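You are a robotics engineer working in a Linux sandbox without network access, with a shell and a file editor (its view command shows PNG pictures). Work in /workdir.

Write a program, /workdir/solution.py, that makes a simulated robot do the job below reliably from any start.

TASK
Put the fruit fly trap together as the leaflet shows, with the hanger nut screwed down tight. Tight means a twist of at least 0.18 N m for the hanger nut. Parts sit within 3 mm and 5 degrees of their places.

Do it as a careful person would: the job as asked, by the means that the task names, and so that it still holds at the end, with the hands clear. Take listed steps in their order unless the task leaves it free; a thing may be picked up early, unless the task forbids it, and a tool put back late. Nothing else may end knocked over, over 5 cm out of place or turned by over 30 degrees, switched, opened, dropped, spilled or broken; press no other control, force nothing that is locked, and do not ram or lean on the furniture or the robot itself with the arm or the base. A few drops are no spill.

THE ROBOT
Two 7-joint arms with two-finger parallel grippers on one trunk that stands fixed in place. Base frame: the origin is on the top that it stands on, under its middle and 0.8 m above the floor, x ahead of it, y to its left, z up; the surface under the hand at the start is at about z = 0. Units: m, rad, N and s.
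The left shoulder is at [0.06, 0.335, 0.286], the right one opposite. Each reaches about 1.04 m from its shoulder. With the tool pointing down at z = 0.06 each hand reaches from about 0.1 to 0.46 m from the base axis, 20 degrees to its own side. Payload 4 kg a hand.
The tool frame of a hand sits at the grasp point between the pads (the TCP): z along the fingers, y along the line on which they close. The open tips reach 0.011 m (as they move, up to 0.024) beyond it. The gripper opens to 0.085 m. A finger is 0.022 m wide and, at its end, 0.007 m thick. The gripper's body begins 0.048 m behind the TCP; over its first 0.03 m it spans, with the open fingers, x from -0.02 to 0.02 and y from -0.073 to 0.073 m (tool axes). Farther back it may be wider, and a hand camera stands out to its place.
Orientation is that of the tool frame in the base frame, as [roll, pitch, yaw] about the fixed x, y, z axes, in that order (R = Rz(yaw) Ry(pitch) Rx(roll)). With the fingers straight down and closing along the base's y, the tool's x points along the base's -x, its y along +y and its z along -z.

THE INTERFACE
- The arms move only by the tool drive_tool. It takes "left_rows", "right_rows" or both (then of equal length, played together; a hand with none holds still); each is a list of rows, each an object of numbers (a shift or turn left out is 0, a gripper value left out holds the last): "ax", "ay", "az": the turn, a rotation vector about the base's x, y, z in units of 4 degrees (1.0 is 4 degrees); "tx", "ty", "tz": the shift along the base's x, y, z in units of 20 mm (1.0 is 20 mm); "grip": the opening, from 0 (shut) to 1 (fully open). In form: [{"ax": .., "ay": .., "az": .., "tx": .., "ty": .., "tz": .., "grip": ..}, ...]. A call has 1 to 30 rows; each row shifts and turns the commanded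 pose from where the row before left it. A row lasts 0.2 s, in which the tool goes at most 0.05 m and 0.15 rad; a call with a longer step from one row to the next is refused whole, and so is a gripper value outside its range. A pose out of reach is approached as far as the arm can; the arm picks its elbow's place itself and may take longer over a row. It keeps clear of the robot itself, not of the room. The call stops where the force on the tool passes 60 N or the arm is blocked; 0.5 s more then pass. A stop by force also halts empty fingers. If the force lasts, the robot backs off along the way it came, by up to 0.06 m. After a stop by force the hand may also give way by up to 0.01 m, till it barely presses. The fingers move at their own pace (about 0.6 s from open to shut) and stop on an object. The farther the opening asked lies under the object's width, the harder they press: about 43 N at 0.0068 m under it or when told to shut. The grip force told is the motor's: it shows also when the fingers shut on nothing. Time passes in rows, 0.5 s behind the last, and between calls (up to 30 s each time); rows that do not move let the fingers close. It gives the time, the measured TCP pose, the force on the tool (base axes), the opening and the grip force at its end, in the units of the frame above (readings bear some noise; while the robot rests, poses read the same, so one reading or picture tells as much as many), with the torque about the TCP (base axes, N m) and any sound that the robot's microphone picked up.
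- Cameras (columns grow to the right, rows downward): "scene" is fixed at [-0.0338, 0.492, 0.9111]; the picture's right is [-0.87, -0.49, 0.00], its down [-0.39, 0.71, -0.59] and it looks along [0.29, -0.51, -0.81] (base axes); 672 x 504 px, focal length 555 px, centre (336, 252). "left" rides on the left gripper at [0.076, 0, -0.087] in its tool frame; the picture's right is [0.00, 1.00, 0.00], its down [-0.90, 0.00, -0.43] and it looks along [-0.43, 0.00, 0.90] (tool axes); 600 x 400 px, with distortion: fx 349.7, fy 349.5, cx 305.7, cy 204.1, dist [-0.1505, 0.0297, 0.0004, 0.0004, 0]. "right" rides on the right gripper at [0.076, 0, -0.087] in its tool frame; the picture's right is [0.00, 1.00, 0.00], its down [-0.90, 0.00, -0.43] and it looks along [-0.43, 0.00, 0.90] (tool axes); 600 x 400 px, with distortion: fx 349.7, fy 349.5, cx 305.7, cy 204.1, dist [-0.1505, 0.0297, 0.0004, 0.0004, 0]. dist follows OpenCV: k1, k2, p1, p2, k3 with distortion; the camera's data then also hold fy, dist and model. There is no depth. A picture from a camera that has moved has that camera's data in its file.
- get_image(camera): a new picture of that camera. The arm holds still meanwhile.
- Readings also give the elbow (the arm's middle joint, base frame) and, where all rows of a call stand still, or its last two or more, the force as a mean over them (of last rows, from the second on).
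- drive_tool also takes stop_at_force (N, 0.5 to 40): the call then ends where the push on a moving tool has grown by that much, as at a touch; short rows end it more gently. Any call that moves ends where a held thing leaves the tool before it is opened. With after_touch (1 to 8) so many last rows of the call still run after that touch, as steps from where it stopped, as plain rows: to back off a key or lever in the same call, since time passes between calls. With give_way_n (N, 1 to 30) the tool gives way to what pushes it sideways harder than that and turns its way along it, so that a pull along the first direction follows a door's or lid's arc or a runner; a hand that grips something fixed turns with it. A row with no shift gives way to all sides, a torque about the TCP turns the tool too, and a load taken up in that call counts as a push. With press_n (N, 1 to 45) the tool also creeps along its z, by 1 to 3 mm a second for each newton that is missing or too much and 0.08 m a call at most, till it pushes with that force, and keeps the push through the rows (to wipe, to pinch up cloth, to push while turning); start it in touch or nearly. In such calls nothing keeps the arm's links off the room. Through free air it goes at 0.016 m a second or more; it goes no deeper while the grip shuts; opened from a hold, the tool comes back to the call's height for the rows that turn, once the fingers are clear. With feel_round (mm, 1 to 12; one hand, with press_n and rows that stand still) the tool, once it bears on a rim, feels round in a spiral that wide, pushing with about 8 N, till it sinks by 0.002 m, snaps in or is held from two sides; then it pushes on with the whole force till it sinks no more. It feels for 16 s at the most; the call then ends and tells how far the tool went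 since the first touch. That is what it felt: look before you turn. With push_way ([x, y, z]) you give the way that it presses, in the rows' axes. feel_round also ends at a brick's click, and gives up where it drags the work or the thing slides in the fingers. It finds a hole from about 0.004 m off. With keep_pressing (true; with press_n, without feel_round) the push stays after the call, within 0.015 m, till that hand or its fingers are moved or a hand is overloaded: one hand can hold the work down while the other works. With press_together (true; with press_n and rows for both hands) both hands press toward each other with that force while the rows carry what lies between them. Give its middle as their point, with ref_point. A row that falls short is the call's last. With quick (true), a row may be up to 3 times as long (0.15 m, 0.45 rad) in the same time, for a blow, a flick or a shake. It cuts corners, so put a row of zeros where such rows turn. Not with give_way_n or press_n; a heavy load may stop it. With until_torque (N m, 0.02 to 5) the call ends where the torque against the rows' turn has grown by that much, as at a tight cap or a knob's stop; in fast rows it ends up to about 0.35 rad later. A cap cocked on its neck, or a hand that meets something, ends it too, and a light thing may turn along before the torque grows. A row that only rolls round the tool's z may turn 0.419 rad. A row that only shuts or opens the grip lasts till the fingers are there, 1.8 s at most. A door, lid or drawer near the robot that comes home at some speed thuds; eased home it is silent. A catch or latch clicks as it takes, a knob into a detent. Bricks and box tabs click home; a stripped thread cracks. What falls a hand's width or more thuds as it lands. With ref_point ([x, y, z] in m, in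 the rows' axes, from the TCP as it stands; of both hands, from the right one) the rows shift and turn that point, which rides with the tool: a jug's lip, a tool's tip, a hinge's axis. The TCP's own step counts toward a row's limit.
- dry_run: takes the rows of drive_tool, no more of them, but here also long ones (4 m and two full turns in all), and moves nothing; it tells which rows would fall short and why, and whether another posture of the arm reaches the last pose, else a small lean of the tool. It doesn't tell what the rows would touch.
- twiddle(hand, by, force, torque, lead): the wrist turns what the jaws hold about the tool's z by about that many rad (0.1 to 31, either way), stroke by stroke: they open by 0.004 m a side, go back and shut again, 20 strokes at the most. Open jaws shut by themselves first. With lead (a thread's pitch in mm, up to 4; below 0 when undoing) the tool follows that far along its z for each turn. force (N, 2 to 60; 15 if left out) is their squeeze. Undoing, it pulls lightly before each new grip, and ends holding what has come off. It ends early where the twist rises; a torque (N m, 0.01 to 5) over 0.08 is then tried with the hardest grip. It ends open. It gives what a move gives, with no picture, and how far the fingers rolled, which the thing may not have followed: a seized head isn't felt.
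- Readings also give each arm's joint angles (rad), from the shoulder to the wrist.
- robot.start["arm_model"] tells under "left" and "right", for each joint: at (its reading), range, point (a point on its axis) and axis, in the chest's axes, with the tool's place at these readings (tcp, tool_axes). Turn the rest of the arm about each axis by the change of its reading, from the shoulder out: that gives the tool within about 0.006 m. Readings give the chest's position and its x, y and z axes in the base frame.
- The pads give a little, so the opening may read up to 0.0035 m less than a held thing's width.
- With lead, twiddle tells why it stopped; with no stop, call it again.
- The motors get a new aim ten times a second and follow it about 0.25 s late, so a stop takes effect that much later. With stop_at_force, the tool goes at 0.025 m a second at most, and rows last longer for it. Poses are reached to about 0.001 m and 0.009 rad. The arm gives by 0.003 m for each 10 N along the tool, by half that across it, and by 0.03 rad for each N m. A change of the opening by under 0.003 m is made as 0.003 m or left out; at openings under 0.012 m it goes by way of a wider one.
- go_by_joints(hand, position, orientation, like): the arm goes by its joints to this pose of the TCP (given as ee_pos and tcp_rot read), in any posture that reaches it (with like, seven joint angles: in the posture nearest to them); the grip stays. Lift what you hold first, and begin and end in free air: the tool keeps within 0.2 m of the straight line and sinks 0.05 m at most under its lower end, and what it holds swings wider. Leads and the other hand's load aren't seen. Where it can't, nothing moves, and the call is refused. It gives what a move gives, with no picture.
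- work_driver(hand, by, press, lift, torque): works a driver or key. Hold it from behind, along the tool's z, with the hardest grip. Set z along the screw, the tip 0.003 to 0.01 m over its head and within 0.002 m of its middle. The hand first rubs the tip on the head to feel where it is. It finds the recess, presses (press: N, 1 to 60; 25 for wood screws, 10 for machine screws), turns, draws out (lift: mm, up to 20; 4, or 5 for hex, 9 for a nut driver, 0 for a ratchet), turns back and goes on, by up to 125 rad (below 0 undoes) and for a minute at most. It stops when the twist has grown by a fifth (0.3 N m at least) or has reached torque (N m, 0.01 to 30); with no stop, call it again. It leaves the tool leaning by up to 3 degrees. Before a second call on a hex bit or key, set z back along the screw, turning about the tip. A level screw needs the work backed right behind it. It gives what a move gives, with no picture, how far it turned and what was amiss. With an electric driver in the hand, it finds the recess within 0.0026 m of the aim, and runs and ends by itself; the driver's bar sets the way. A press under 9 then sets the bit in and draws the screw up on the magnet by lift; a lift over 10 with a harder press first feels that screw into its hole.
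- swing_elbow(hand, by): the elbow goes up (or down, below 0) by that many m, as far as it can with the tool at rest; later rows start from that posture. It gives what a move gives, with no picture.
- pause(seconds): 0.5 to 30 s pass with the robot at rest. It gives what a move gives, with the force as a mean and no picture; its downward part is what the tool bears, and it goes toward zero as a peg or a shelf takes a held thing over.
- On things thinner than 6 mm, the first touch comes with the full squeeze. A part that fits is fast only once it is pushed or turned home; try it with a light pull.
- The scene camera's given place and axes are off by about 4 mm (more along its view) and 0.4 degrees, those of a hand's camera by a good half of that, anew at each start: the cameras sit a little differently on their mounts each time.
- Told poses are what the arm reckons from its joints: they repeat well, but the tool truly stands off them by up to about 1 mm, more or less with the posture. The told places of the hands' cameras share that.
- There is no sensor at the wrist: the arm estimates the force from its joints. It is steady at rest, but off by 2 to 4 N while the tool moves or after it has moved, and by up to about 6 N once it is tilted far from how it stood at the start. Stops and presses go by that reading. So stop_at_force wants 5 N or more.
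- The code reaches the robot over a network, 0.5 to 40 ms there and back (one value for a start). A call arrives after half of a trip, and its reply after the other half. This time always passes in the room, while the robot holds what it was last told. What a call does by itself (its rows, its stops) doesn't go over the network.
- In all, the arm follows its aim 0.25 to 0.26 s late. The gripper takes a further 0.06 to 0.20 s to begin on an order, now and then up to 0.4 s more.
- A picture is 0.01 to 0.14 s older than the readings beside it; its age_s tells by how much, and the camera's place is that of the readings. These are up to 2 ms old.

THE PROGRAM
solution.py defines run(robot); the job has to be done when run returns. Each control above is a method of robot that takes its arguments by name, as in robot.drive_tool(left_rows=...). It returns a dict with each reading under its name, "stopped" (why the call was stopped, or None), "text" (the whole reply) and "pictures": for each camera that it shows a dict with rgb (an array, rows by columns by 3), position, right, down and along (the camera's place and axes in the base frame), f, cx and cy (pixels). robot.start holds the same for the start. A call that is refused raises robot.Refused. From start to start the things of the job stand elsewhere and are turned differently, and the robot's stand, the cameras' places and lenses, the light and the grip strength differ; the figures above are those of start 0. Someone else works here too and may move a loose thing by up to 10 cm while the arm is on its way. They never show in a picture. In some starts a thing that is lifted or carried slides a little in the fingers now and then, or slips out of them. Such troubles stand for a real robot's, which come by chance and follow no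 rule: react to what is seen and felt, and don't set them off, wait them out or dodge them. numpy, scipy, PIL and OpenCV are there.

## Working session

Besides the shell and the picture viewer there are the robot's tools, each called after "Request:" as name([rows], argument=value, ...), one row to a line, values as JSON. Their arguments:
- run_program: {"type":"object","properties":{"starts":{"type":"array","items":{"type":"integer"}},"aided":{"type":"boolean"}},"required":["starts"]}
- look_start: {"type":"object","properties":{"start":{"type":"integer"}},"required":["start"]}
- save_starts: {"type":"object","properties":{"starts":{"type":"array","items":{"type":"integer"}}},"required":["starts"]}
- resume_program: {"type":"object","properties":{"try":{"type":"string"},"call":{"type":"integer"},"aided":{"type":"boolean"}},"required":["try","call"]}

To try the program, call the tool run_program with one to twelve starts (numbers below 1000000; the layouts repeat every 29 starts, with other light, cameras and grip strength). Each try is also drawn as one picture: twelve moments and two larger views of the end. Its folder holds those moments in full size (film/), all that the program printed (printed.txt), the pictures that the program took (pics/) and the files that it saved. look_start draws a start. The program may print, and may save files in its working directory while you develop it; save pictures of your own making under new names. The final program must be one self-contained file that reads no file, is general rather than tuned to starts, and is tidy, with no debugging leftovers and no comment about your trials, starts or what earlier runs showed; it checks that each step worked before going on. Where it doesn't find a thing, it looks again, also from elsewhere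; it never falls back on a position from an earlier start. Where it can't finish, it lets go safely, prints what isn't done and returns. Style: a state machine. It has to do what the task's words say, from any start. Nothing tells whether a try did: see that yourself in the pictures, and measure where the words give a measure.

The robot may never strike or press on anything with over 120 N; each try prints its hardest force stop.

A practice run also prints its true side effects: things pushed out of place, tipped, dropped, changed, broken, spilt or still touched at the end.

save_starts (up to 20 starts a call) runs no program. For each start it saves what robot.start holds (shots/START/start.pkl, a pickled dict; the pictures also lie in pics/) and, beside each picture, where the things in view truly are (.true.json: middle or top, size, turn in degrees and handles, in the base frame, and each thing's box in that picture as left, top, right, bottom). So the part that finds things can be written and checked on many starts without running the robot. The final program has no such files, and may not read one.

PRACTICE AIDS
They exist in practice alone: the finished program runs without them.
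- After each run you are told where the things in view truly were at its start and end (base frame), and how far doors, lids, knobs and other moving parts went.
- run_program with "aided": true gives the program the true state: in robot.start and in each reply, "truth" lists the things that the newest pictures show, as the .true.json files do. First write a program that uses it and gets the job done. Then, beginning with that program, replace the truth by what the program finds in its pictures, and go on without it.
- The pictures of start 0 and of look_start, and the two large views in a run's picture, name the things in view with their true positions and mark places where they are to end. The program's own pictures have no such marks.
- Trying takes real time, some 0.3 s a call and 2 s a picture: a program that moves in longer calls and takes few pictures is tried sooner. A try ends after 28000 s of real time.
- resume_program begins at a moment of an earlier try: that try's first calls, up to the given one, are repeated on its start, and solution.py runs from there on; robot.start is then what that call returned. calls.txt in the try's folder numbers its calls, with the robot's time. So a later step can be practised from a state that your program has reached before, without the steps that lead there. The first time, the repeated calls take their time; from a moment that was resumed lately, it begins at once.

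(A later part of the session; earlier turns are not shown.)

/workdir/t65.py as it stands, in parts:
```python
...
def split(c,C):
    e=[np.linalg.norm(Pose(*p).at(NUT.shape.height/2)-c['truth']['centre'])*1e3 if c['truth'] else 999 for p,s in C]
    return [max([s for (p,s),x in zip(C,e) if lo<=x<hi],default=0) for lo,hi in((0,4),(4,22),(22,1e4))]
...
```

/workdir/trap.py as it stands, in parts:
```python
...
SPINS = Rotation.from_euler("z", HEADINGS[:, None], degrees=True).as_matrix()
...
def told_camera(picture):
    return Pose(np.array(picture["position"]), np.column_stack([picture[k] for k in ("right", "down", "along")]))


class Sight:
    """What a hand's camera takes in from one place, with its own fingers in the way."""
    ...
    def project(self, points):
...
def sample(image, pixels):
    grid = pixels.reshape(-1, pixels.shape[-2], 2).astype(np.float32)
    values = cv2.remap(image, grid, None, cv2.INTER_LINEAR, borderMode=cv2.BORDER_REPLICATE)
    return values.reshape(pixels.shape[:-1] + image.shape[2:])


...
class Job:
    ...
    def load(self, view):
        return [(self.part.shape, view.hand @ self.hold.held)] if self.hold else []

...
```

Request:
run_program(starts=[100,101,102,103,104,105,106,107,108,109,110,111], aided=false)

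```text
start 100: the program ran to its end; ended at 1057 s after 482 calls; force stops 0; side effects: none; picture: runs/038_start100/film.png
truly, at the start (base frame, m): strainer disc middle [0.285, -0.245, 0.027], turned -90.0 degrees; lure holder middle [0.194, -0.251, 0.025], turned 0.0 degrees; lure ring middle [0.203, -0.307, 0.031], turned -148.0 degrees; trap sleeve middle [0.232, 0.132, 0.049], turned 130.0 degrees; entry plate middle [0.285, -0.125, 0.031], turned -90.0 degrees; rain shield middle [0.295, 0.268, 0.033], turned -90.0 degrees; hanger nut middle [0.306, 0.364, 0.029], turned 14.0 degrees; sack top middle [0.704, -0.245, 0.332]; trap leaflet middle [0.483, 0.224, 0.167], turned -91.0 degrees; pouch top middle [0.519, -0.107, 0.127]; trap base middle [0.285, 0.005, 0.094], turned -90.0 degrees; worm castings sack middle [0.643, -0.221, 0.106], turned -125.0 degrees; mycorrhizae pouch middle [0.459, -0.072, 0.054], turned -121.0 degrees; trap work board middle [0.285, 0.005, 0.008], turned -90.0 degrees; trap leaflet stand middle [0.478, 0.225, 0.017], turned -90.0 degrees; potting scoop middle [0.335, -0.47, 0.021], turned -28.0 degrees
truly, at the end (base frame, m): strainer disc middle [0.29, 0.0, 0.043], turned -80.0 degrees; lure holder middle [0.29, 0.0, 0.065], turned -115.0 degrees; lure ring middle [0.291, 0.001, 0.074], turned 110.0 degrees; trap sleeve middle [0.29, 0.0, 0.079], turned 118.0 degrees; entry plate middle [0.29, 0.0, 0.123], turned -81.0 degrees; rain shield middle [0.291, 0.0, 0.143], turned -103.0 degrees; hanger nut middle [0.29, 0.0, 0.18], turned 132.0 degrees; grow bag rim middle [0.129, 0.586, 0.193]; open grow bag middle [0.129, 0.586, 0.077], turned -90.0 degrees; plant label middle [0.27, -0.615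, 0.001], turned -75.0 degrees; ball of twine middle [0.29, -0.78, 0.035], turned -90.0 degrees
strainer disc: in place
lure holder: in place
lure ring, grasp: it is not between the fingers
lure ring: in place
sleeve: in place
entry plate: in place
rain shield: in place
hanger nut, set_down: the left arm fell short of its goal
hanger nut: in place
The trap is together and the hanger nut is tight.

start 101: the program ran to its end; ended at 1310 s after 621 calls; force stops 0; side effects: none; picture: runs/038_start101/film.png
truly, at the start (base frame, m): strainer disc middle [0.285, -0.195, 0.027], turned -90.0 degrees; lure holder middle [0.33, -0.288, 0.025], turned -90.0 degrees; lure ring middle [0.158, -0.268, 0.015], turned -90.0 degrees; trap sleeve middle [0.285, 0.183, 0.049], turned -90.0 degrees; entry plate middle [0.278, -0.082, 0.031], turned -73.0 degrees; rain shield middle [0.295, 0.318, 0.033], turned -90.0 degrees; hanger nut middle [0.267, 0.423, 0.029], turned 133.0 degrees; trap leaflet middle [0.483, 0.274, 0.167], turned -91.0 degrees; pouch top middle [0.519, -0.057, 0.127]; sack top middle [0.704, -0.195, 0.332]; trap leaflet stand middle [0.478, 0.275, 0.017], turned -90.0 degrees; mycorrhizae pouch middle [0.459, -0.022, 0.054], turned -121.0 degrees; measuring spoon middle [0.51, 0.106, 0.004], turned -25.0 degrees; trap base middle [0.285, 0.055, 0.094], turned -90.0 degrees; worm castings sack middle [0.643, -0.171, 0.106], turned -125.0 degrees; trap work board middle [0.285, 0.055, 0.008], turned -90.0 degrees
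truly, at the end (base frame, m): strainer disc middle [0.293, 0.05, 0.043], turned -68.0 degrees; trap sleeve middle [0.293, 0.049, 0.079], turned -75.0 degrees; rain shield middle [0.293, 0.05, 0.143], turned 7.0 degrees; hanger nut middle [0.293, 0.049, 0.18], turned -82.0 degrees; grow bag rim middle [0.129, 0.636, 0.193]; open grow bag middle [0.129, 0.636, 0.077], turned -90.0 degrees; ball of twine middle [0.29, -0.73, 0.035], turned -90.0 degrees; plant label middle [0.27, -0.565, 0.001], turned -75.0 degrees; small spray bottle middle [0.27, -0.885, 0.112], turned 110.0 degrees
strainer disc: in place
lure holder: in place
lure ring: in place
sleeve, thread: it meets no seat
sleeve, thread: it meets no seat
sleeve: in place
entry plate, grasp: it is not between the fingers
entry plate: in place
rain shield: in place
hanger nut: in place
The trap is together and the hanger nut is tight.

start 102: the program ran to its end; ended at 937 s after 426 calls; force stops 0; side effects: none; picture: runs/038_start102/film.png
truly, at the start (base frame, m): strainer disc middle [0.285, -0.245, 0.027], turned -90.0 degrees; lure holder middle [0.193, -0.14, 0.025], turned -37.0 degrees; lure ring middle [0.154, -0.222, 0.015], turned -82.0 degrees; trap sleeve middle [0.226, 0.134, 0.049], turned 177.0 degrees; entry plate middle [0.285, -0.125, 0.031], turned -90.0 degrees; rain shield middle [0.202, 0.327, 0.033], turned -155.0 degrees; hanger nut middle [0.341, 0.158, 0.029], turned 117.0 degrees; measuring jug middle [0.5, -0.66, 0.073], turned -130.0 degrees; potting scoop middle [0.335, -0.47, 0.021], turned -28.0 degrees; pouch top middle [0.519, -0.107, 0.127]; trap leaflet middle [0.483, 0.224, 0.167], turned -91.0 degrees; sack top middle [0.704,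 -0.245, 0.332]; mycorrhizae pouch middle [0.459, -0.072, 0.054], turned -121.0 degrees; worm castings sack middle [0.643, -0.221, 0.106], turned -125.0 degrees; plant label middle [0.27, -0.615, 0.001], turned -75.0 degrees; bottle cap middle [0.833, 0.08, 0.321], turned -87.0 degrees
truly, at the end (base frame, m): strainer disc middle [0.289, 0.007, 0.043], turned 146.0 degrees; lure holder middle [0.289, 0.007, 0.065], turned -77.0 degrees; lure ring middle [0.289, 0.008, 0.074], turned -8.0 degrees; trap sleeve middle [0.289, 0.007, 0.079], turned 168.0 degrees; rain shield middle [0.288, 0.007, 0.143], turned -167.0 degrees; hanger nut middle [0.289, 0.007, 0.18], turned 135.0 degrees; grow bag rim middle [0.129, 0.586, 0.193]; open grow bag middle [0.129, 0.586, 0.077], turned -90.0 degrees; plant label middle [0.27, -0.615, 0.001], turned -75.0 degrees; ball of twine middle [0.29, -0.78, 0.035], turned -90.0 degrees
strainer disc: in place
lure holder: in place
lure ring: in place
sleeve: in place
entry plate: in place
rain shield: in place
hanger nut, set_down: the right arm fell short of its goal
hanger nut: in place
The trap is together and the hanger nut is tight.

start 103: the program ran to its end; ended at 978 s after 485 calls; force stops 0; side effects: none; picture: runs/038_start103/film.png
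truly, at the start (base frame, m): strainer disc middle [0.285, -0.195, 0.027], turned -90.0 degrees; lure holder middle [0.192, -0.169, 0.025], turned 60.0 degrees; lure ring middle [0.225, -0.302, 0.031], turned -178.0 degrees; trap sleeve middle [0.285, 0.183, 0.049], turned -90.0 degrees; entry plate middle [0.219, -0.063, 0.031], turned 101.0 degrees; rain shield middle [0.218, 0.309, 0.033], turned 0.0 degrees; hanger nut middle [0.212, 0.423, 0.029], turned -94.0 degrees; trap leaflet middle [0.483, 0.274, 0.167], turned -91.0 degrees; pouch top middle [0.519, -0.057, 0.127]; trap leaflet stand middle [0.478, 0.275, 0.017], turned -90.0 degrees; sack top middle [0.704, -0.195, 0.332]; mycorrhizae pouch middle [0.459, -0.022, 0.054], turned -121.0 degrees; worm castings sack middle [0.643, -0.171, 0.106], turned -125.0 degrees; measuring spoon middle [0.51, 0.106, 0.004], turned -25.0 degrees; trap base middle [0.285, 0.055, 0.094], turned -90.0 degrees; trap work board middle [0.285, 0.055, 0.008], turned -90.0 degrees
truly, at the end (base frame, m): strainer disc middle [0.287, 0.066, 0.043], turned -124.0 degrees; trap sleeve middle [0.287, 0.066, 0.079], turned -170.0 degrees; rain shield middle [0.288, 0.066, 0.143], turned -53.0 degrees; hanger nut middle [0.287, 0.066, 0.18], turned -73.0 degrees; grow bag rim middle [0.129, 0.636, 0.193]; open grow bag middle [0.129, 0.636, 0.077], turned -90.0 degrees; plant label middle [0.27, -0.565, 0.001], turned -75.0 degrees; small spray bottle middle [0.27, -0.885, 0.112], turned 110.0 degrees
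strainer disc: in place
lure holder: in place
lure ring: in place
sleeve, thread: it meets no seat
sleeve: in place
entry plate: in place
rain shield: in place
hanger nut: in place
The trap is together and the hanger nut is tight.

start 104: the program ran to its end; ended at 1129 s after 526 calls; force stops 0; side effects: none; picture: runs/038_start104/film.png
truly, at the start (base frame, m): strainer disc middle [0.285, -0.195, 0.027], turned -90.0 degrees; lure holder middle [0.179, -0.23, 0.02], turned -56.0 degrees; lure ring middle [0.25, -0.269, 0.031], turned 78.0 degrees; trap sleeve middle [0.228, 0.167, 0.049], turned 87.0 degrees; entry plate middle [0.261, -0.07, 0.031], turned 169.0 degrees; rain shield middle [0.21, 0.314, 0.033], turned -166.0 degrees; hanger nut middle [0.34, 0.414, 0.029], turned 176.0 degrees; sack top middle [0.704, -0.195, 0.332]; trap leaflet middle [0.483, 0.274, 0.167], turned -91.0 degrees; pouch top middle [0.519, -0.057, 0.127]; worm castings sack middle [0.643, -0.171, 0.106], turned -125.0 degrees; trap leaflet stand middle [0.478, 0.275, 0.017], turned -90.0 degrees; mycorrhizae pouch middle [0.459, -0.022, 0.054], turned -121.0 degrees; trap base middle [0.285, 0.055, 0.094], turned -90.0 degrees; potting scoop middle [0.335, -0.42, 0.021], turned -28.0 degrees; trap work board middle [0.285, 0.055, 0.008], turned -90.0 degrees
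truly, at the end (base frame, m): strainer disc middle [0.287, 0.051, 0.043], turned 95.0 degrees; lure holder middle [0.287, 0.051, 0.065], turned -38.0 degrees; trap sleeve middle [0.288, 0.05, 0.079], turned 54.0 degrees; rain shield middle [0.287, 0.051, 0.143], turned 137.0 degrees; hanger nut middle [0.288, 0.05, 0.18], turned 27.0 degrees; grow bag rim middle [0.129, 0.636, 0.193]; open grow bag middle [0.129, 0.636, 0.077], turned -90.0 degrees; plant label middle [0.27, -0.565, 0.001], turned -75.0 degrees; small spray bottle middle [0.27, -0.885, 0.112], turned 110.0 degrees
strainer disc: in place
lure holder: in place
lure ring, grasp: it is not between the fingers
lure ring: in place
sleeve: in place
entry plate: in place
rain shield, align: the left arm was stopped: stopped (left hand): the held thing left the tool; the commanded pose is now the measured one
rain shield: in place
hanger nut, set_down: the left arm was stopped: stopped in row 29 (left hand): the held thing left the tool; the commanded pose is now the measured one
hanger nut: in place
The trap is together and the hanger nut is tight.

start 105: the program ran to its end; ended at 1280 s after 557 calls; force stops 0; side effects: none; picture: runs/038_start105/film.png
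truly, at the start (base frame, m): strainer disc middle [0.235, -0.195, 0.027], turned -90.0 degrees; lure ring middle [0.221, -0.278, 0.031], turned 154.0 degrees; trap sleeve middle [0.16, 0.165, 0.049], turned 179.0 degrees; entry plate middle [0.235, -0.075, 0.031], turned -90.0 degrees; rain shield middle [0.245, 0.318, 0.033], turned -90.0 degrees; hanger nut middle [0.149, 0.413, 0.029], turned -152.0 degrees; sack top middle [0.654, -0.195, 0.332]; trap leaflet middle [0.433, 0.274, 0.167], turned -91.0 degrees; pouch top middle [0.469, -0.057, 0.127]; worm castings sack middle [0.593, -0.171, 0.106], turned -125.0 degrees; mycorrhizae pouch middle [0.409, -0.022, 0.054], turned -121.0 degrees; trap leaflet stand middle [0.428, 0.275, 0.017], turned -90.0 degrees; bottle cap middle [0.783, 0.13, 0.321], turned -87.0 degrees; trap base middle [0.235, 0.055, 0.094], turned -90.0 degrees; trap work board middle [0.235, 0.055, 0.008], turned -90.0 degrees; full water bottle middle [0.783, 0.13, 0.163], turned -87.0 degrees
truly, at the end (base frame, m): strainer disc middle [0.241, 0.05, 0.043], turned 129.0 degrees; lure holder middle [0.242, 0.05, 0.065], turned -4.0 degrees; lure ring middle [0.242, 0.05, 0.074], turned 119.0 degrees; trap sleeve middle [0.241, 0.051, 0.079], turned -156.0 degrees; entry plate middle [0.241, 0.05, 0.123], turned -94.0 degrees; rain shield middle [0.242, 0.05, 0.143], turned 102.0 degrees; hanger nut middle [0.242, 0.05, 0.18], turned 168.0 degrees; grow bag rim middle [0.079, 0.636, 0.193]; open grow bag middle [0.079, 0.636, 0.077], turned -90.0 degrees; ball of twine middle [0.24, -0.73, 0.035], turned -90.0 degrees; plant label middle [0.22, -0.565, 0.001], turned -75.0 degrees; small spray bottle middle [0.22, -0.885, 0.112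], turned 110.0 degrees; potting scoop middle [0.285, -0.42, 0.021], turned -28.0 degrees
strainer disc: in place
lure holder, grasp: it is not between the fingers
lure holder: in place
lure ring: in place
sleeve: in place
entry plate: in place
rain shield, align: the left arm was stopped: stopped in row 26 (left hand): the held thing left the tool; the commanded pose is now the measured one
rain shield: in place
hanger nut, approach: it is not where it was seen
hanger nut: in place
The trap is together and the hanger nut is tight.

start 106: the program ran to its end; ended at 1201 s after 586 calls; force stops 0; side effects: none; picture: runs/038_start106/film.png
truly, at the start (base frame, m): strainer disc middle [0.235, -0.195, 0.027], turned -90.0 degrees; lure holder middle [0.28, -0.288, 0.025], turned -90.0 degrees; lure ring middle [0.193, -0.288, 0.031], turned -90.0 degrees; trap sleeve middle [0.189, 0.187, 0.049], turned -100.0 degrees; entry plate middle [0.198, -0.075, 0.031], turned 33.0 degrees; rain shield middle [0.245, 0.318, 0.033], turned -90.0 degrees; hanger nut middle [0.156, 0.347, 0.029], turned 96.0 degrees; sack top middle [0.654, -0.195, 0.332]; worm castings sack middle [0.593, -0.171, 0.106], turned -125.0 degrees; pouch top middle [0.469, -0.057, 0.127]; trap leaflet middle [0.433, 0.274, 0.167], turned -91.0 degrees; mycorrhizae pouch middle [0.409, -0.022, 0.054], turned -121.0 degrees; trap base middle [0.235, 0.055, 0.094], turned -90.0 degrees; potting scoop middle [0.285, -0.42, 0.021], turned -28.0 degrees; trap work board middle [0.235, 0.055, 0.008], turned -90.0 degrees; trap leaflet stand middle [0.428, 0.275, 0.017], turned -90.0 degrees
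truly, at the end (base frame, m): strainer disc middle [0.235, 0.064, 0.043], turned 139.0 degrees; lure holder middle [0.236, 0.063, 0.065], turned 138.0 degrees; lure ring middle [0.235, 0.064, 0.074], turned -102.0 degrees; trap sleeve middle [0.235, 0.063, 0.079], turned -111.0 degrees; entry plate middle [0.235, 0.063, 0.123], turned 22.0 degrees; rain shield middle [0.235, 0.063, 0.143], turned -102.0 degrees; hanger nut middle [0.235, 0.063, 0.18], turned 108.0 degrees; grow bag rim middle [0.079, 0.636, 0.193]; open grow bag middle [0.079, 0.636, 0.077], turned -90.0 degrees; ball of twine middle [0.24, -0.73, 0.035], turned -90.0 degrees; plant label middle [0.22, -0.565, 0.001], turned -75.0 degrees; small spray bottle middle [0.22, -0.885, 0.112], turned 110.0 degrees; potting scoop middle [0.285, -0.42, 0.021], turned -28.0 degrees
strainer disc: in place
lure holder: in place
lure ring: in place
sleeve, thread: it meets no seat
sleeve, thread: it meets no seat
sleeve: in place
entry plate: in place
rain shield: in place
hanger nut: in place
The trap is together and the hanger nut is tight.

start 107: the program ran to its end; ended at 990 s after 458 calls; force stops 0; side effects: none; picture: runs/038_start107/film.png
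truly, at the start (base frame, m): strainer disc middle [0.21, -0.201, 0.027], turned 103.0 degrees; lure holder middle [0.33, -0.288, 0.025], turned -90.0 degrees; lure ring middle [0.206, -0.305, 0.031], turned -90.0 degrees; trap sleeve middle [0.228, 0.184, 0.049], turned 108.0 degrees; entry plate middle [0.285, -0.075, 0.031], turned -90.0 degrees; rain shield middle [0.295, 0.318, 0.033], turned -90.0 degrees; hanger nut middle [0.291, 0.418, 0.029], turned 16.0 degrees; sack top middle [0.704, -0.195, 0.332]; pouch top middle [0.519, -0.057, 0.127]; trap leaflet middle [0.483, 0.274, 0.167], turned -91.0 degrees; mycorrhizae pouch middle [0.459, -0.022, 0.054], turned -121.0 degrees; worm castings sack middle [0.643, -0.171, 0.106], turned -125.0 degrees; trap base middle [0.285, 0.055, 0.094], turned -90.0 degrees; trap leaflet stand middle [0.478, 0.275, 0.017], turned -90.0 degrees; trap work board middle [0.285, 0.055, 0.008], turned -90.0 degrees; bottle cap middle [0.833, 0.13, 0.321], turned -87.0 degrees
truly, at the end (base frame, m): strainer disc middle [0.293, 0.052, 0.043], turned 72.0 degrees; trap sleeve middle [0.292, 0.052, 0.079], turned 95.0 degrees; rain shield middle [0.292, 0.052, 0.143], turned -105.0 degrees; hanger nut middle [0.293, 0.052, 0.18], turned 148.0 degrees; grow bag rim middle [0.129, 0.636, 0.193]; open grow bag middle [0.129, 0.636, 0.077], turned -90.0 degrees; ball of twine middle [0.29, -0.73, 0.035], turned -90.0 degrees; plant label middle [0.27, -0.565, 0.001], turned -75.0 degrees; small spray bottle middle [0.27, -0.885, 0.112], turned 110.0 degrees
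strainer disc: in place
lure holder: in place
lure ring: in place
sleeve, grasp: it is not between the fingers
sleeve: in place
entry plate: in place
rain shield: in place
hanger nut: in place
The trap is together and the hanger nut is tight.

start 108: the program ran to its end; ended at 1047 s after 476 calls; force stops 0; side effects: none; picture: runs/038_start108/film.png
truly, at the start (base frame, m): strainer disc middle [0.285, -0.245, 0.027], turned -90.0 degrees; lure holder middle [0.301, -0.33, 0.025], turned -38.0 degrees; lure ring middle [0.148, -0.266, 0.015], turned 87.0 degrees; trap sleeve middle [0.285, 0.133, 0.049], turned -90.0 degrees; entry plate middle [0.285, -0.125, 0.031], turned -90.0 degrees; rain shield middle [0.295, 0.268, 0.033], turned -90.0 degrees; pouch top middle [0.519, -0.107, 0.127]; potting scoop middle [0.335, -0.47, 0.021], turned -28.0 degrees; trap leaflet middle [0.483, 0.224, 0.167], turned -91.0 degrees; sack top middle [0.704, -0.245, 0.332]; worm castings sack middle [0.643, -0.221, 0.106], turned -125.0 degrees; mycorrhizae pouch middle [0.459, -0.072, 0.054], turned -121.0 degrees; bottle cap middle [0.833, 0.08, 0.321], turned -87.0 degrees; trap base middle [0.285, 0.005, 0.094], turned -90.0 degrees; measuring jug middle [0.5, -0.66, 0.073], turned -130.0 degrees; trap leaflet stand middle [0.478, 0.225, 0.017], turned -90.0 degrees
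truly, at the end (base frame, m): strainer disc middle [0.292, 0.002, 0.043], turned 157.0 degrees; trap sleeve middle [0.292, 0.002, 0.079], turned -102.0 degrees; rain shield middle [0.292, 0.002, 0.143], turned -101.0 degrees; hanger nut middle [0.291, 0.002, 0.18], turned 118.0 degrees; grow bag rim middle [0.129, 0.586, 0.193]; open grow bag middle [0.129, 0.586, 0.077], turned -90.0 degrees; plant label middle [0.27, -0.615, 0.001], turned -75.0 degrees; ball of twine middle [0.29, -0.78, 0.035], turned -90.0 degrees
strainer disc, grasp: it is not between the fingers
strainer disc: in place
lure holder: in place
lure ring, grasp: the right arm was stopped: stopped in row 7 (right hand): the held thing left the tool; the commanded pose is now the measured one
lure ring: in place
sleeve: in place
entry plate: in place
rain shield: in place
hanger nut: in place
The trap is together and the hanger nut is tight.

start 109: the program ran to its end; ended at 1057 s after 474 calls; force stops 0; side effects: none; picture: runs/038_start109/film.png
truly, at the start (base frame, m): strainer disc middle [0.235, -0.245, 0.027], turned -90.0 degrees; lure holder middle [0.244, -0.35, 0.025], turned -94.0 degrees; lure ring middle [0.151, -0.202, 0.031], turned 11.0 degrees; entry plate middle [0.235, -0.125, 0.031], turned -90.0 degrees; sack top middle [0.654, -0.245, 0.332]; pouch top middle [0.469, -0.107, 0.127]; worm castings sack middle [0.593, -0.221, 0.106], turned -125.0 degrees; trap leaflet middle [0.433, 0.224, 0.167], turned -91.0 degrees; mycorrhizae pouch middle [0.409, -0.072, 0.054], turned -121.0 degrees; trap base middle [0.235, 0.005, 0.094], turned -90.0 degrees; full water bottle middle [0.783, 0.08, 0.163], turned -87.0 degrees; trap work board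 middle [0.235, 0.005, 0.008], turned -90.0 degrees; potting scoop middle [0.285, -0.47, 0.021], turned -28.0 degrees; part-used water bottle middle [0.802, -0.09, 0.163], turned -122.0 degrees; mulch bucket middle [0.755, -0.575, 0.185], turned -115.0 degrees; measuring jug middle [0.45, -0.66, 0.073], turned -130.0 degrees
truly, at the end (base frame, m): strainer disc middle [0.241, 0.004, 0.043], turned 173.0 degrees; lure holder middle [0.242, 0.003, 0.065], turned 171.0 degrees; lure ring middle [0.242, 0.003, 0.074], turned -39.0 degrees; trap sleeve middle [0.242, 0.003, 0.079], turned -84.0 degrees; entry plate middle [0.242, 0.003, 0.123], turned -95.0 degrees; rain shield middle [0.242, 0.004, 0.143], turned -95.0 degrees; hanger nut middle [0.241, 0.004, 0.18], turned 170.0 degrees; grow bag rim middle [0.079, 0.586, 0.193]; open grow bag middle [0.079, 0.586, 0.077], turned -90.0 degrees; plant label middle [0.22, -0.615, 0.001], turned -75.0 degrees; ball of twine middle [0.24, -0.78, 0.035], turned -90.0 degrees; potting scoop middle [0.285, -0.47, 0.021], turned -28.0 degrees
strainer disc: in place
lure holder: in place
lure ring: in place
sleeve: in place
entry plate: in place
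rain shield: in place
hanger nut, set_down: the right arm fell short of its goal
hanger nut, set_down: the right arm fell short of its goal
hanger nut: in place
The trap is together and the hanger nut is tight.

start 110: the program ran to its end; ended at 1101 s after 496 calls; force stops 0; side effects: none; picture: runs/038_start110/film.png
truly, at the start (base frame, m): strainer disc middle [0.285, -0.195, 0.027], turned -90.0 degrees; lure holder middle [0.33, -0.288, 0.025], turned -90.0 degrees; lure ring middle [0.273, -0.271, 0.031], turned -43.0 degrees; trap sleeve middle [0.266, 0.171, 0.049], turned 97.0 degrees; entry plate middle [0.285, -0.075, 0.031], turned -90.0 degrees; rain shield middle [0.295, 0.318, 0.033], turned -90.0 degrees; hanger nut middle [0.22, 0.43, 0.029], turned 62.0 degrees; sack top middle [0.704, -0.195, 0.332]; trap leaflet middle [0.483, 0.274, 0.167], turned -91.0 degrees; pouch top middle [0.519, -0.057, 0.127]; worm castings sack middle [0.643, -0.171, 0.106], turned -125.0 degrees; trap leaflet stand middle [0.478, 0.275, 0.017], turned -90.0 degrees; mycorrhizae pouch middle [0.459, -0.022, 0.054], turned -121.0 degrees; trap base middle [0.285, 0.055, 0.094], turned -90.0 degrees; potting scoop middle [0.335, -0.42, 0.021], turned -28.0 degrees; trap work board middle [0.285, 0.055, 0.008], turned -90.0 degrees
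truly, at the end (base frame, m): strainer disc middle [0.294, 0.047, 0.043], turned 110.0 degrees; lure holder middle [0.294, 0.047, 0.065], turned -96.0 degrees; lure ring middle [0.294, 0.047, 0.074], turned -64.0 degrees; trap sleeve middle [0.294, 0.047, 0.079], turned 73.0 degrees; entry plate middle [0.294, 0.048, 0.123], turned -97.0 degrees; rain shield middle [0.294, 0.047, 0.143], turned -113.0 degrees; hanger nut middle [0.294, 0.047, 0.18], turned -39.0 degrees; grow bag rim middle [0.129, 0.636, 0.193]; open grow bag middle [0.129, 0.636, 0.077], turned -90.0 degrees; ball of twine middle [0.29, -0.73, 0.035], turned -90.0 degrees; plant label middle [0.27, -0.565, 0.001], turned -75.0 degrees; small spray bottle middle [0.27, -0.885, 0.112], turned 110.0 degrees
strainer disc: in place
lure holder: in place
lure ring: in place
sleeve: in place
entry plate: in place
rain shield: in place
hanger nut, set_down: the left arm fell short of its goal
hanger nut, set_down: the left arm fell short of its goal
hanger nut, set_down: the left arm fell short of its goal
hanger nut, set_down: the left arm fell short of its goal
hanger nut: in place
The trap is together and the hanger nut is tight.

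start 111: the program ran to its end; ended at 1038 s after 457 calls; force stops 0; side effects: none; picture: runs/038_start111/film.png
truly, at the start (base frame, m): strainer disc middle [0.285, -0.195, 0.027], turned -90.0 degrees; lure holder middle [0.306, -0.284, 0.025], turned -36.0 degrees; lure ring middle [0.16, -0.233, 0.015], turned -83.0 degrees; trap sleeve middle [0.231, 0.179, 0.049], turned 161.0 degrees; entry plate middle [0.285, -0.075, 0.031], turned -90.0 degrees; rain shield middle [0.295, 0.318, 0.033], turned -90.0 degrees; hanger nut middle [0.31, 0.408, 0.029], turned -32.0 degrees; trap leaflet middle [0.483, 0.274, 0.167], turned -91.0 degrees; pouch top middle [0.519, -0.057, 0.127]; sack top middle [0.704, -0.195, 0.332]; trap leaflet stand middle [0.478, 0.275, 0.017], turned -90.0 degrees; mycorrhizae pouch middle [0.459, -0.022, 0.054], turned -121.0 degrees; worm castings sack middle [0.643, -0.171, 0.106], turned -125.0 degrees; measuring spoon middle [0.51, 0.106, 0.004], turned -25.0 degrees; trap base middle [0.285, 0.055, 0.094], turned -90.0 degrees; full water bottle middle [0.833, 0.13, 0.163], turned -87.0 degrees
truly, at the end (base frame, m): strainer disc middle [0.288, 0.067, 0.043], turned -87.0 degrees; lure holder middle [0.288, 0.067, 0.065], turned -169.0 degrees; lure ring middle [0.288, 0.068, 0.074], turned 59.0 degrees; trap sleeve middle [0.287, 0.067, 0.079], turned 144.0 degrees; entry plate middle [0.287, 0.067, 0.123], turned -89.0 degrees; rain shield middle [0.287, 0.067, 0.143], turned -100.0 degrees; hanger nut middle [0.287, 0.067, 0.18], turned -20.0 degrees; grow bag rim middle [0.129, 0.636, 0.193]; open grow bag middle [0.129, 0.636, 0.077], turned -90.0 degrees; small spray bottle trigger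 middle [0.28, -0.914, 0.18], turned to -0.0 degrees (shut 0.0, open 20.0); ball of twine middle [0.29, -0.73, 0.035], turned -90.0 degrees; plant label middle [0.27, -0.565, 0.001], turned -75.0 degrees; small spray bottle middle [0.27, -0.885, 0.112], turned 110.0 degrees
truly, parts that move: small spray bottle trigger turns from 0 (shut) to 20 (open) degrees: -0 at the start, -0 to -0 on the way, -0 at the end
strainer disc: in place
lure holder: in place
lure ring: in place
sleeve: in place
entry plate: in place
rain shield: in place
hanger nut: in place
The trap is together and the hanger nut is tight.
```

```bash
cd /workdir; md5sum solution.py trap.py trap_038.py; ls runs | grep ^038; ls runs/038_start101; ls runs/038_start101/film; ls runs/038_start101/pics | wc -l; tail -n 32 runs/038_start101/calls.txt | cut -c1-260
```

```text
c70bd8c92563821106b5008d6cb2872d  solution.py
c70bd8c92563821106b5008d6cb2872d  trap.py
c70bd8c92563821106b5008d6cb2872d  trap_038.py
038_start100
038_start101
038_start102
038_start103
038_start104
038_start105
038_start106
038_start107
038_start108
038_start109
038_start110
038_start111
calls.txt
film
film.png
pics
printed.txt
solution.py
00_0s.png
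01_51s.png
02_87s.png
03_153s.png
04_219s.png
05_319s.png
06_446s.png
07_614s.png
08_853s.png
09_998s.png
10_1171s.png
11_1310s.png
202
588 1247.8 s drive_tool
589 1249.0 s drive_tool
590 1254.4 s drive_tool
591 1255.9 s drive_tool
592 1256.8 s drive_tool
593 1263.0 s drive_tool
594 1264.1 s drive_tool
595 1269.6 s drive_tool
596 1271.5 s drive_tool
597 1272.4 s drive_tool
598 1278.6 s drive_tool
599 1279.7 s drive_tool
600 1282.6 s drive_tool
601 1283.5 s drive_tool
602 1284.4 s drive_tool
603 1285.3 s drive_tool
604 1286.3 s drive_tool
605 1287.6 s drive_tool
606 1288.5 s drive_tool
607 1289.5 s drive_tool
608 1290.4 s drive_tool
609 1291.3 s drive_tool
610 1293.0 s drive_tool
611 1294.3 s drive_tool
612 1295.3 s drive_tool
613 1299.1 s go_by_joints
614 1300.1 s drive_tool
615 1300.1 s get_image
616 1302.2 s drive_tool
617 1302.2 s get_image
618 1309.6 s go_by_joints
619 1310.5 s drive_tool
```

View /workdir/runs/038_start101/film.png

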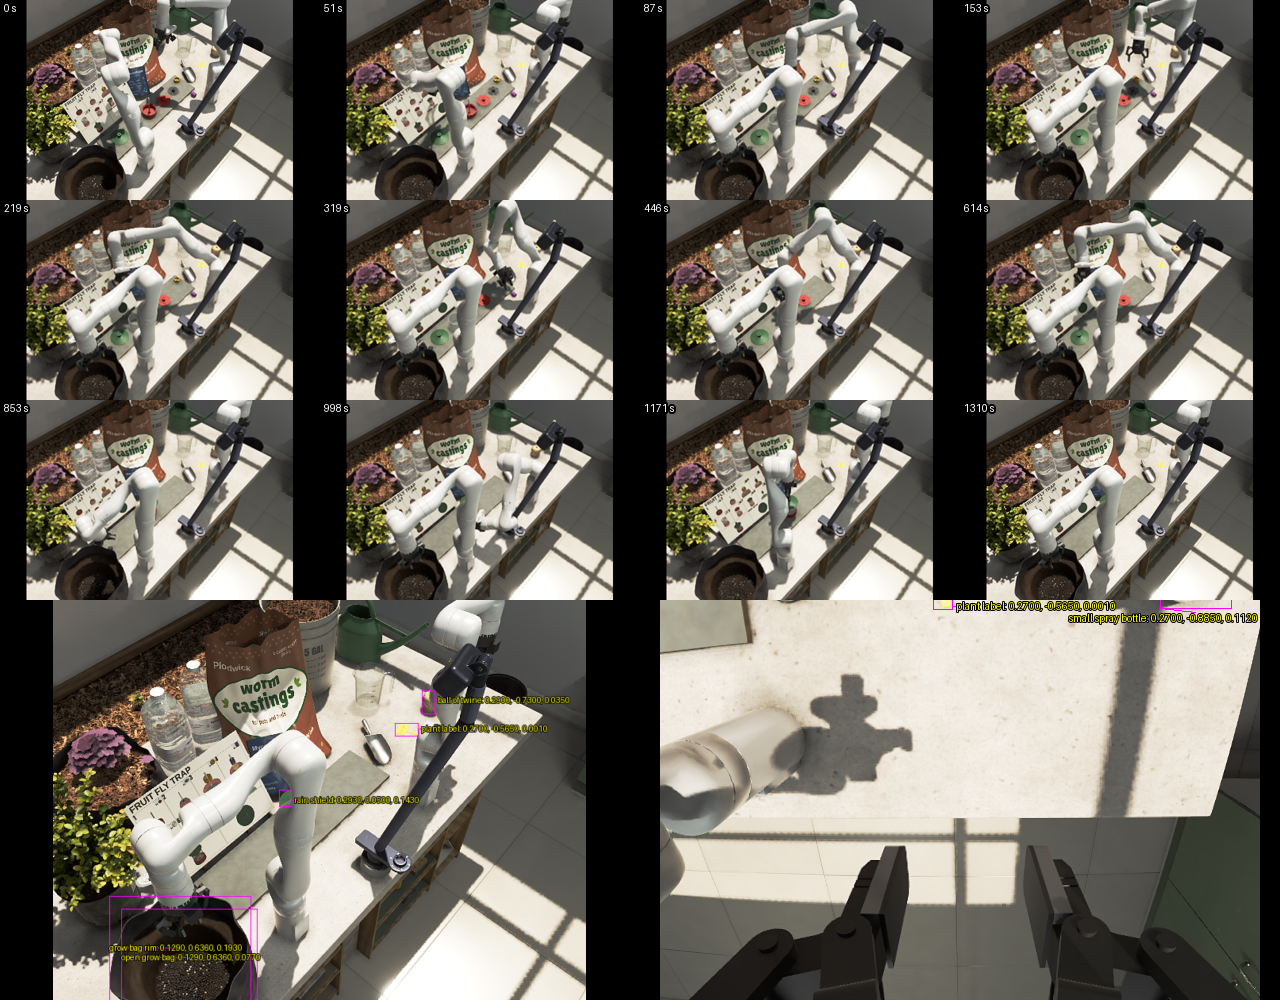

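```bash
cd /workdir; ls runs/038_start101/pics | tail -6; cat > t90.py <<'EOF'
import sys,glob,json,cv2,numpy as np,pickle
import trap as T
END={100:(.29,0),101:(.293,.049),102:(.289,.007),103:(.287,.066),104:(.288,.05),105:(.242,.05),106:(.235,.063),107:(.293,.052),108:(.291,.002),109:(.241,.004),110:(.294,.047),111:(.287,.067)}
tiles=[]
for s,xy in END.items():
    f=sorted(glob.glob(f'runs/038_start{s}/pics/*.png'))[-1]; j=json.load(open(f[:-4]+'.json')); im=cv2.imread(f)
    j['rgb']=im; cam=T.told_camera(j); v=T.Sight(j,cam,cam,.085); c=v.project(np.array([[*xy,.11]]))[0].astype(int)
    big=cv2.copyMakeBorder(im,200,200,200,200,0); t=cv2.resize(big[c[1]+200-120:c[1]+200+120,c[0]+200-120:c[0]+200+120],(360,360),interpolation=cv2.INTER_CUBIC)
    cv2.putText(t,str(s),(5,22),0,.7,(0,255,255),2); tiles.append(t)
cv2.imwrite('v/end038.png',np.vstack([np.hstack(tiles[i:i+4]) for i in (0,4,8)]))
EOF
python t90.py; cat t72.py | head -30
```

```text
584_left.json
584_left.png
671_left.json
671_left.png
673_left.json
673_left.png
import re,glob,numpy as np,sys
pat=re.compile(r"drive (\w) (\{.*?\})? *(grip)? *\[([-\d.]+), ([-\d.]+), ([-\d.]+)\] h(-?\d+) F \[([-\d.]+), ([-\d.]+), ([-\d.]+)\] Tz ([-\d.]+) op ([\d.]+) ?(.*)")
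for f in sorted(glob.glob('runs/03[0-26]_*/log.txt')):
    L=open(f).read().split('\n'); idx=[i for i,l in enumerate(L) if 'STATE tighten' in l]
    for i in idx[:1]:
        j=next((k for k in range(i+1,len(L)) if 'STATE' in L[k]),len(L)); R=[pat.search(l) for l in L[i:j]]; R=[m for m in R if m]
        P=[m for m in R if m[2] and 'press_n' in m[2]]
        if not P: continue
        zf=float(P[-1][6]); loose=[float(m[11]) for m in P if 'until' in m[2] and not m[13]]; op0=float(P[0][12]); xy0=np.array([float(P[0][4]),float(P[0][5])])
        out=[]
        for k,m in enumerate(P):
            if 'until' in m[2] and k+1<len(P) and 'until' not in P[k+1][2]:
                c=[]
                for q in P[k+1:]:
                    if 'until' in q[2]: break
                    c.append(q)
                out.append('  [dz%.1f h%s T%s op%s d%.0f]'%(float(c[-1][6])-zf,m[7],' '.join('%2.0f'%(100*(float(q[11])-np.median([.05]+loose))) for q in c),''.join('%d'%round((float(q[12])-op0)/.00034) for q in c),np.linalg.norm([float(c[-1][4]),float(c[-1][5])]-xy0)))
        print(f[5:-8].replace('start',''),P[0][1],'n%d'%len(loose),'L%.2f±%.2f'%(np.median(loose),np.std(loose)),*out[:5])
```

View /workdir/v/end038.png

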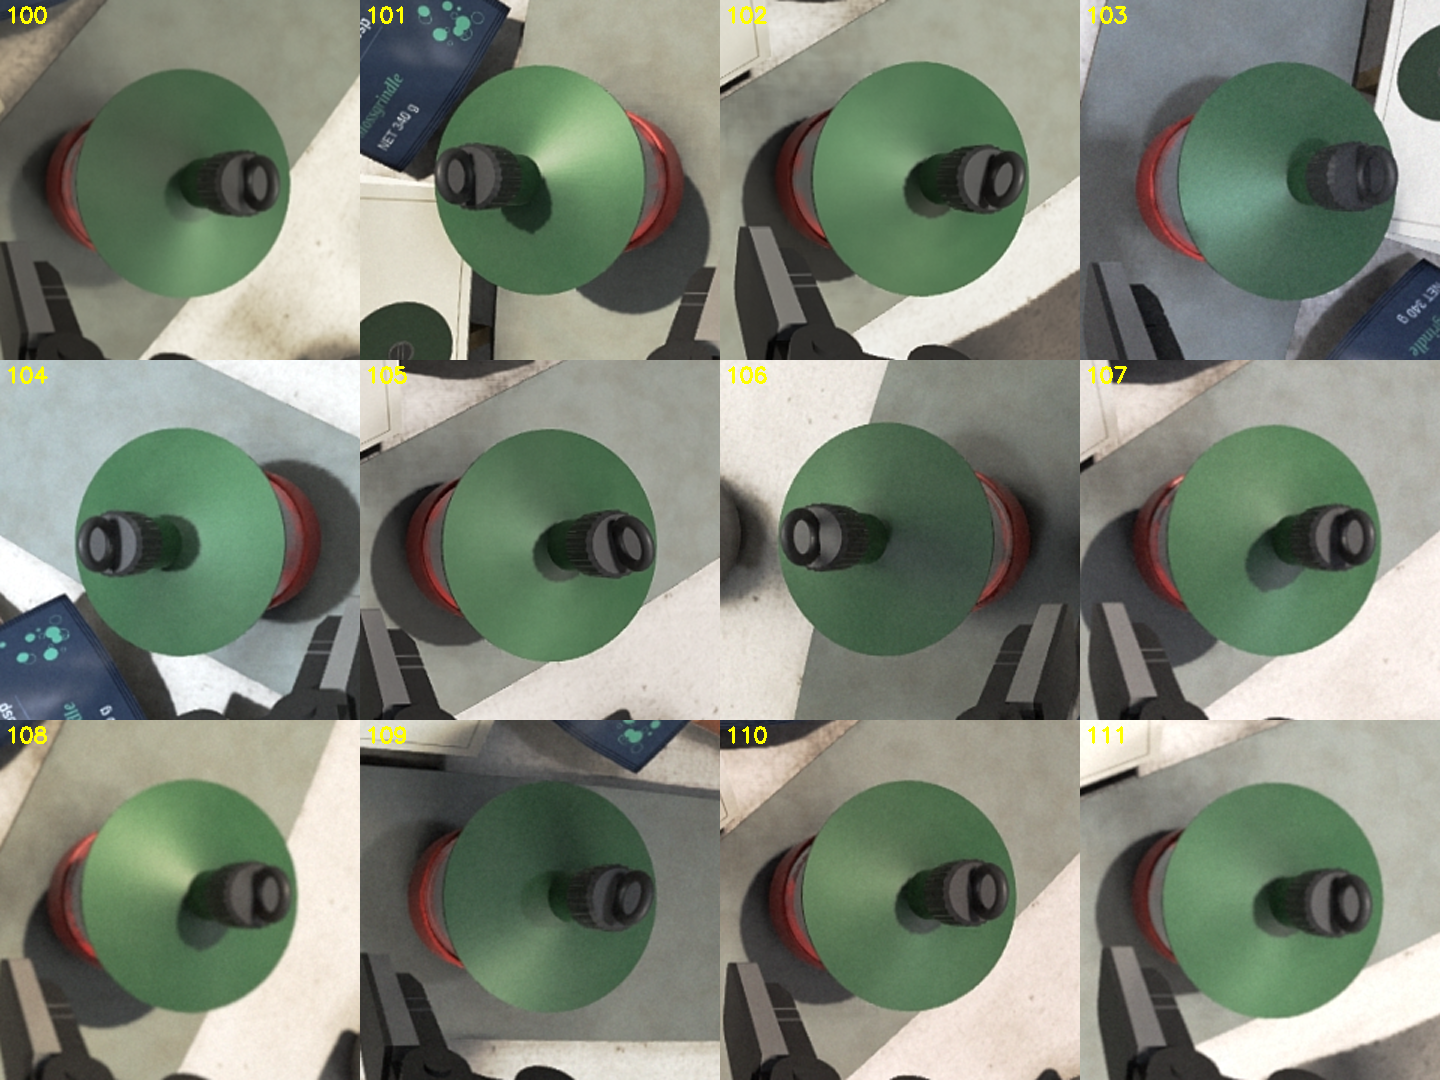

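```bash
cd /workdir; export OMP_NUM_THREADS=1; cat > t91.py <<'EOF'
"""for each start: among pictures aimed at the trap, the last with purple on the axis and no red lid, and the last with the red lid and no green"""
import glob,json,cv2,numpy as np,trap as T
ST={101:(.285,.055),102:(.285,.005),103:(.285,.055),104:(.285,.055),107:(.285,.055),108:(.285,.005)}
rows=[[],[]]
for s,xy in ST.items():
    best=[None,None]
    for f in sorted(glob.glob(f'runs/038_start{s}/pics/*.png')):
        if 'scene' in f: continue
        j=json.load(open(f[:-4]+'.json')); im=cv2.imread(f); j['rgb']=im; cam=T.told_camera(j); v=T.Sight(j,cam,cam,.085)
        c=v.project(np.array([[*xy,.08]]))[0].astype(int)
        if not (60<c[0]<540 and 60<c[1]<300) or not .3<cam.p[2]<.42 or np.linalg.norm(cam.p[:2]-xy)>.2: continue
        def col(z,r):
            p=v.project(np.array(xy+(z,))+r*T.SPINS[:,:,0]); return np.median(T.sample(im,p),0)[::-1].astype(float)
        a,b=col(.09,.010),col(.117,.03)
        big=cv2.copyMakeBorder(im,200,200,200,200,0); t=cv2.resize(big[c[1]+110:c[1]+290,c[0]+110:c[0]+290],(270,270),interpolation=cv2.INTER_CUBIC)
        cv2.putText(t,f'{s} {f.split("/")[-1][:3]}',(5,20),0,.6,(0,255,255),2)
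        if a[2]>1.15*a[1] and a[0]>1.05*a[1]: best[0]=t
        if b[0]>1.5*b[1]: best[1]=t
    for k in (0,1): rows[k].append(best[k] if best[k] is not None else np.zeros((270,270,3),np.uint8))
cv2.imwrite('v/in038.png',np.vstack([np.hstack(r) for r in rows]))
EOF
python t91.py; grep -B7 -A1 "fell short" runs/036_*/log.txt | cut -c9-220 | head -60
```

```text
_start31/log.txt-[353   762]    drive l {'stop_at_force': 6}  [301.5, -120.2, 93.5] h-120 F [-0.1, 1.9, -1.5] Tz -0.04 op 0.0429 
_start31/log.txt-[354   764]    drive l {'stop_at_force': 6}  [313.5, -99.7, 43.7] h-120 F [1.4, 1.2, 1.4] Tz 0.12 op 0.0429 
_start31/log.txt-[355   764]   fit grasp [77] hanger nut sup 0.67 [326.0, -80.2, 28.1] d [0.8, 0.2, -0.1] t89.8 ERR [1.6, -1.1, -0.9] tilt 90/90 
_start31/log.txt-[356   766]    drive l  grip [313.6, -99.8, 43.8] h-120 F [1.5, 1.3, 1.6] Tz 0.12 op 0.0273 
_start31/log.txt-[357   768] STATE set_down hanger nut left 64 cost 4.1 cpu 155 real 1424 board 
_start31/log.txt-[358   768]   fit in_the_hand [78] hanger nut sup 0.66 [315.4, -100.3, 127.8] t90.1 ERR [1.9, -0.1, -1.2] tilt 90/90
_start31/log.txt-[360   772] REFUSED go_by_joints it found no way there; nothing moved
_start31/log.txt:[361   777] PRINT hanger nut, set_down: the left arm fell short of its goal
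_start31/log.txt-[361   777] STATE recover hanger nut left 64 cost 1.2 cpu 158 real 1449 board 

_start32/log.txt-[279   567]   fit find_trap [60, 61] moved 0.6 [235.4, 55.5, 15.0] ERR [-0.6, 0.5, -0.5] tilt 0/0
_start32/log.txt-[279   567]   fit on_the_rod [60, 61] rain shield sup 0.58 [235.5, 55.6, 125.2] t0.3 ERR [-1.6, 0.6, 0.2] tilt 0/0
_start32/log.txt-[279   567] PRINT rain shield: in place
_start32/log.txt-[279   567] STATE approach hanger nut right 37 cost 0.2 cpu 95 real 1056 board [240.0, 55.9]
_start32/log.txt-[280   576]    go_by r   [100.0, -599.6, 380.0] h-0 F [-2.1, -0.3, 1.0] Tz -0.05 op 0.0439 
_start32/log.txt-[282   581]    go_by l   [138.4, 428.3, 322.6] h-65 F [0.8, 0.9, 0.3] Tz -0.06 op 0.0852 
_start32/log.txt-[283   581] REFUSED go_by_joints it found no way there; nothing moved
_start32/log.txt:[284   584] PRINT hanger nut, approach: the left arm fell short of its goal
_start32/log.txt-[284   584] STATE recover hanger nut left -26 cost 8.1 cpu 97 real 1074 board 

_start47/log.txt-[364   815]    drive r {'stop_at_force': 6}  [193.6, -90.1, 49.4] h15 F [-0.2, -0.3, -1.4] Tz 0.0 op 0.0273 stopped in row 7 (right hand): the force on the tool changed by as much as was asked; t
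_start47/log.txt-[365   816]    drive r {'stop_at_force': 6}  [193.7, -90.0, 49.2] h15 F [-0.3, 0.2, 0.1] Tz -0.02 op 0.0273 stopped in row 3 (right hand): the force on the tool changed by as much as was asked; t
_start47/log.txt-[366   817]    drive r  grip [193.6, -90.0, 49.1] h15 F [-0.2, 0.7, -0.8] Tz -0.02 op 0.0417 
_start47/log.txt-[367   819] STATE approach hanger nut right -90 cost 10.0 cpu 152 real 1463 board [234.5, 56.5]
_start47/log.txt-[369   828]    go_by r   [99.4, -600.1, 380.1] h0 F [-0.5, 1.6, -1.9] Tz 0.04 op 0.0417 
_start47/log.txt-[371   832]    go_by l   [108.0, 422.8, 451.5] h5 F [0.2, 1.8, 3.2] Tz 0.08 op 0.0849 
_start47/log.txt-[372   832] REFUSED go_by_joints it found no way there; nothing moved
_start47/log.txt:[373   837] PRINT hanger nut, approach: the left arm fell short of its goal
_start47/log.txt-[373   837] STATE recover hanger nut left -35 cost 5.4 cpu 152 real 1480 board 

_start51/log.txt-[324   711]    drive r {'stop_at_force': 6}  [214.4, 157.3, 43.8] h0 F [-0.9, 0.3, -0.2] Tz 0.36 op 0.0429 
_start51/log.txt-[325   711]   fit grasp [69] hanger nut sup 0.62 [190.6, 158.1, 27.7] d [-1.9, 0.6, -0.6] t89.9 ERR [-1.0, 0.1, -1.3] tilt 90/90 
_start51/log.txt-[327   713]    drive r  grip [213.0, 157.9, 44.2] h0 F [-0.1, -1.1, -0.6] Tz 0.2 op 0.0275 
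_start51/log.txt-[328   715] STATE set_down hanger nut right 64 cost 4.5 cpu 134 real 1329 board 
_start51/log.txt-[329   715]   fit in_the_hand [70] hanger nut sup 0.61 [213.6, 157.7, 128.1] t89.4 ERR [-1.0, -0.3, -1.7] tilt 89/90
_start51/log.txt-[331   721]    go_by r   [202.7, 122.5, 315.1] h-3 F [0.1, 1.5, 0.0] Tz 0.13 op 0.0275 
_start51/log.txt-[332   721] REFUSED go_by_joints it found no way there; nothing moved
_start51/log.txt:[333   723] PRINT hanger nut, set_down: the right arm fell short of its goal
_start51/log.txt-[333   723] STATE recover hanger nut right 64 cost 1.0 cpu 137 real 1347 board 
_start51/log.txt-[334   724] STATE set_down hanger nut right 64 cost 1.0 cpu 137 real 1348 board 
_start51/log.txt-[335   724]   fit in_the_hand [71] hanger nut sup 0.53 [178.6, 124.0, 273.1] t48.8 ERR [0.3, -1.3, -2.8] tilt 49/49
_start51/log.txt-[336   724] REFUSED go_by_joints it found no way there; nothing moved
_start51/log.txt:[337   727] PRINT hanger nut, set_down: the right arm fell short of its goal
_start51/log.txt-[337   727] STATE recover hanger nut right 64 cost 1.4 cpu 140 real 1356 board 
```

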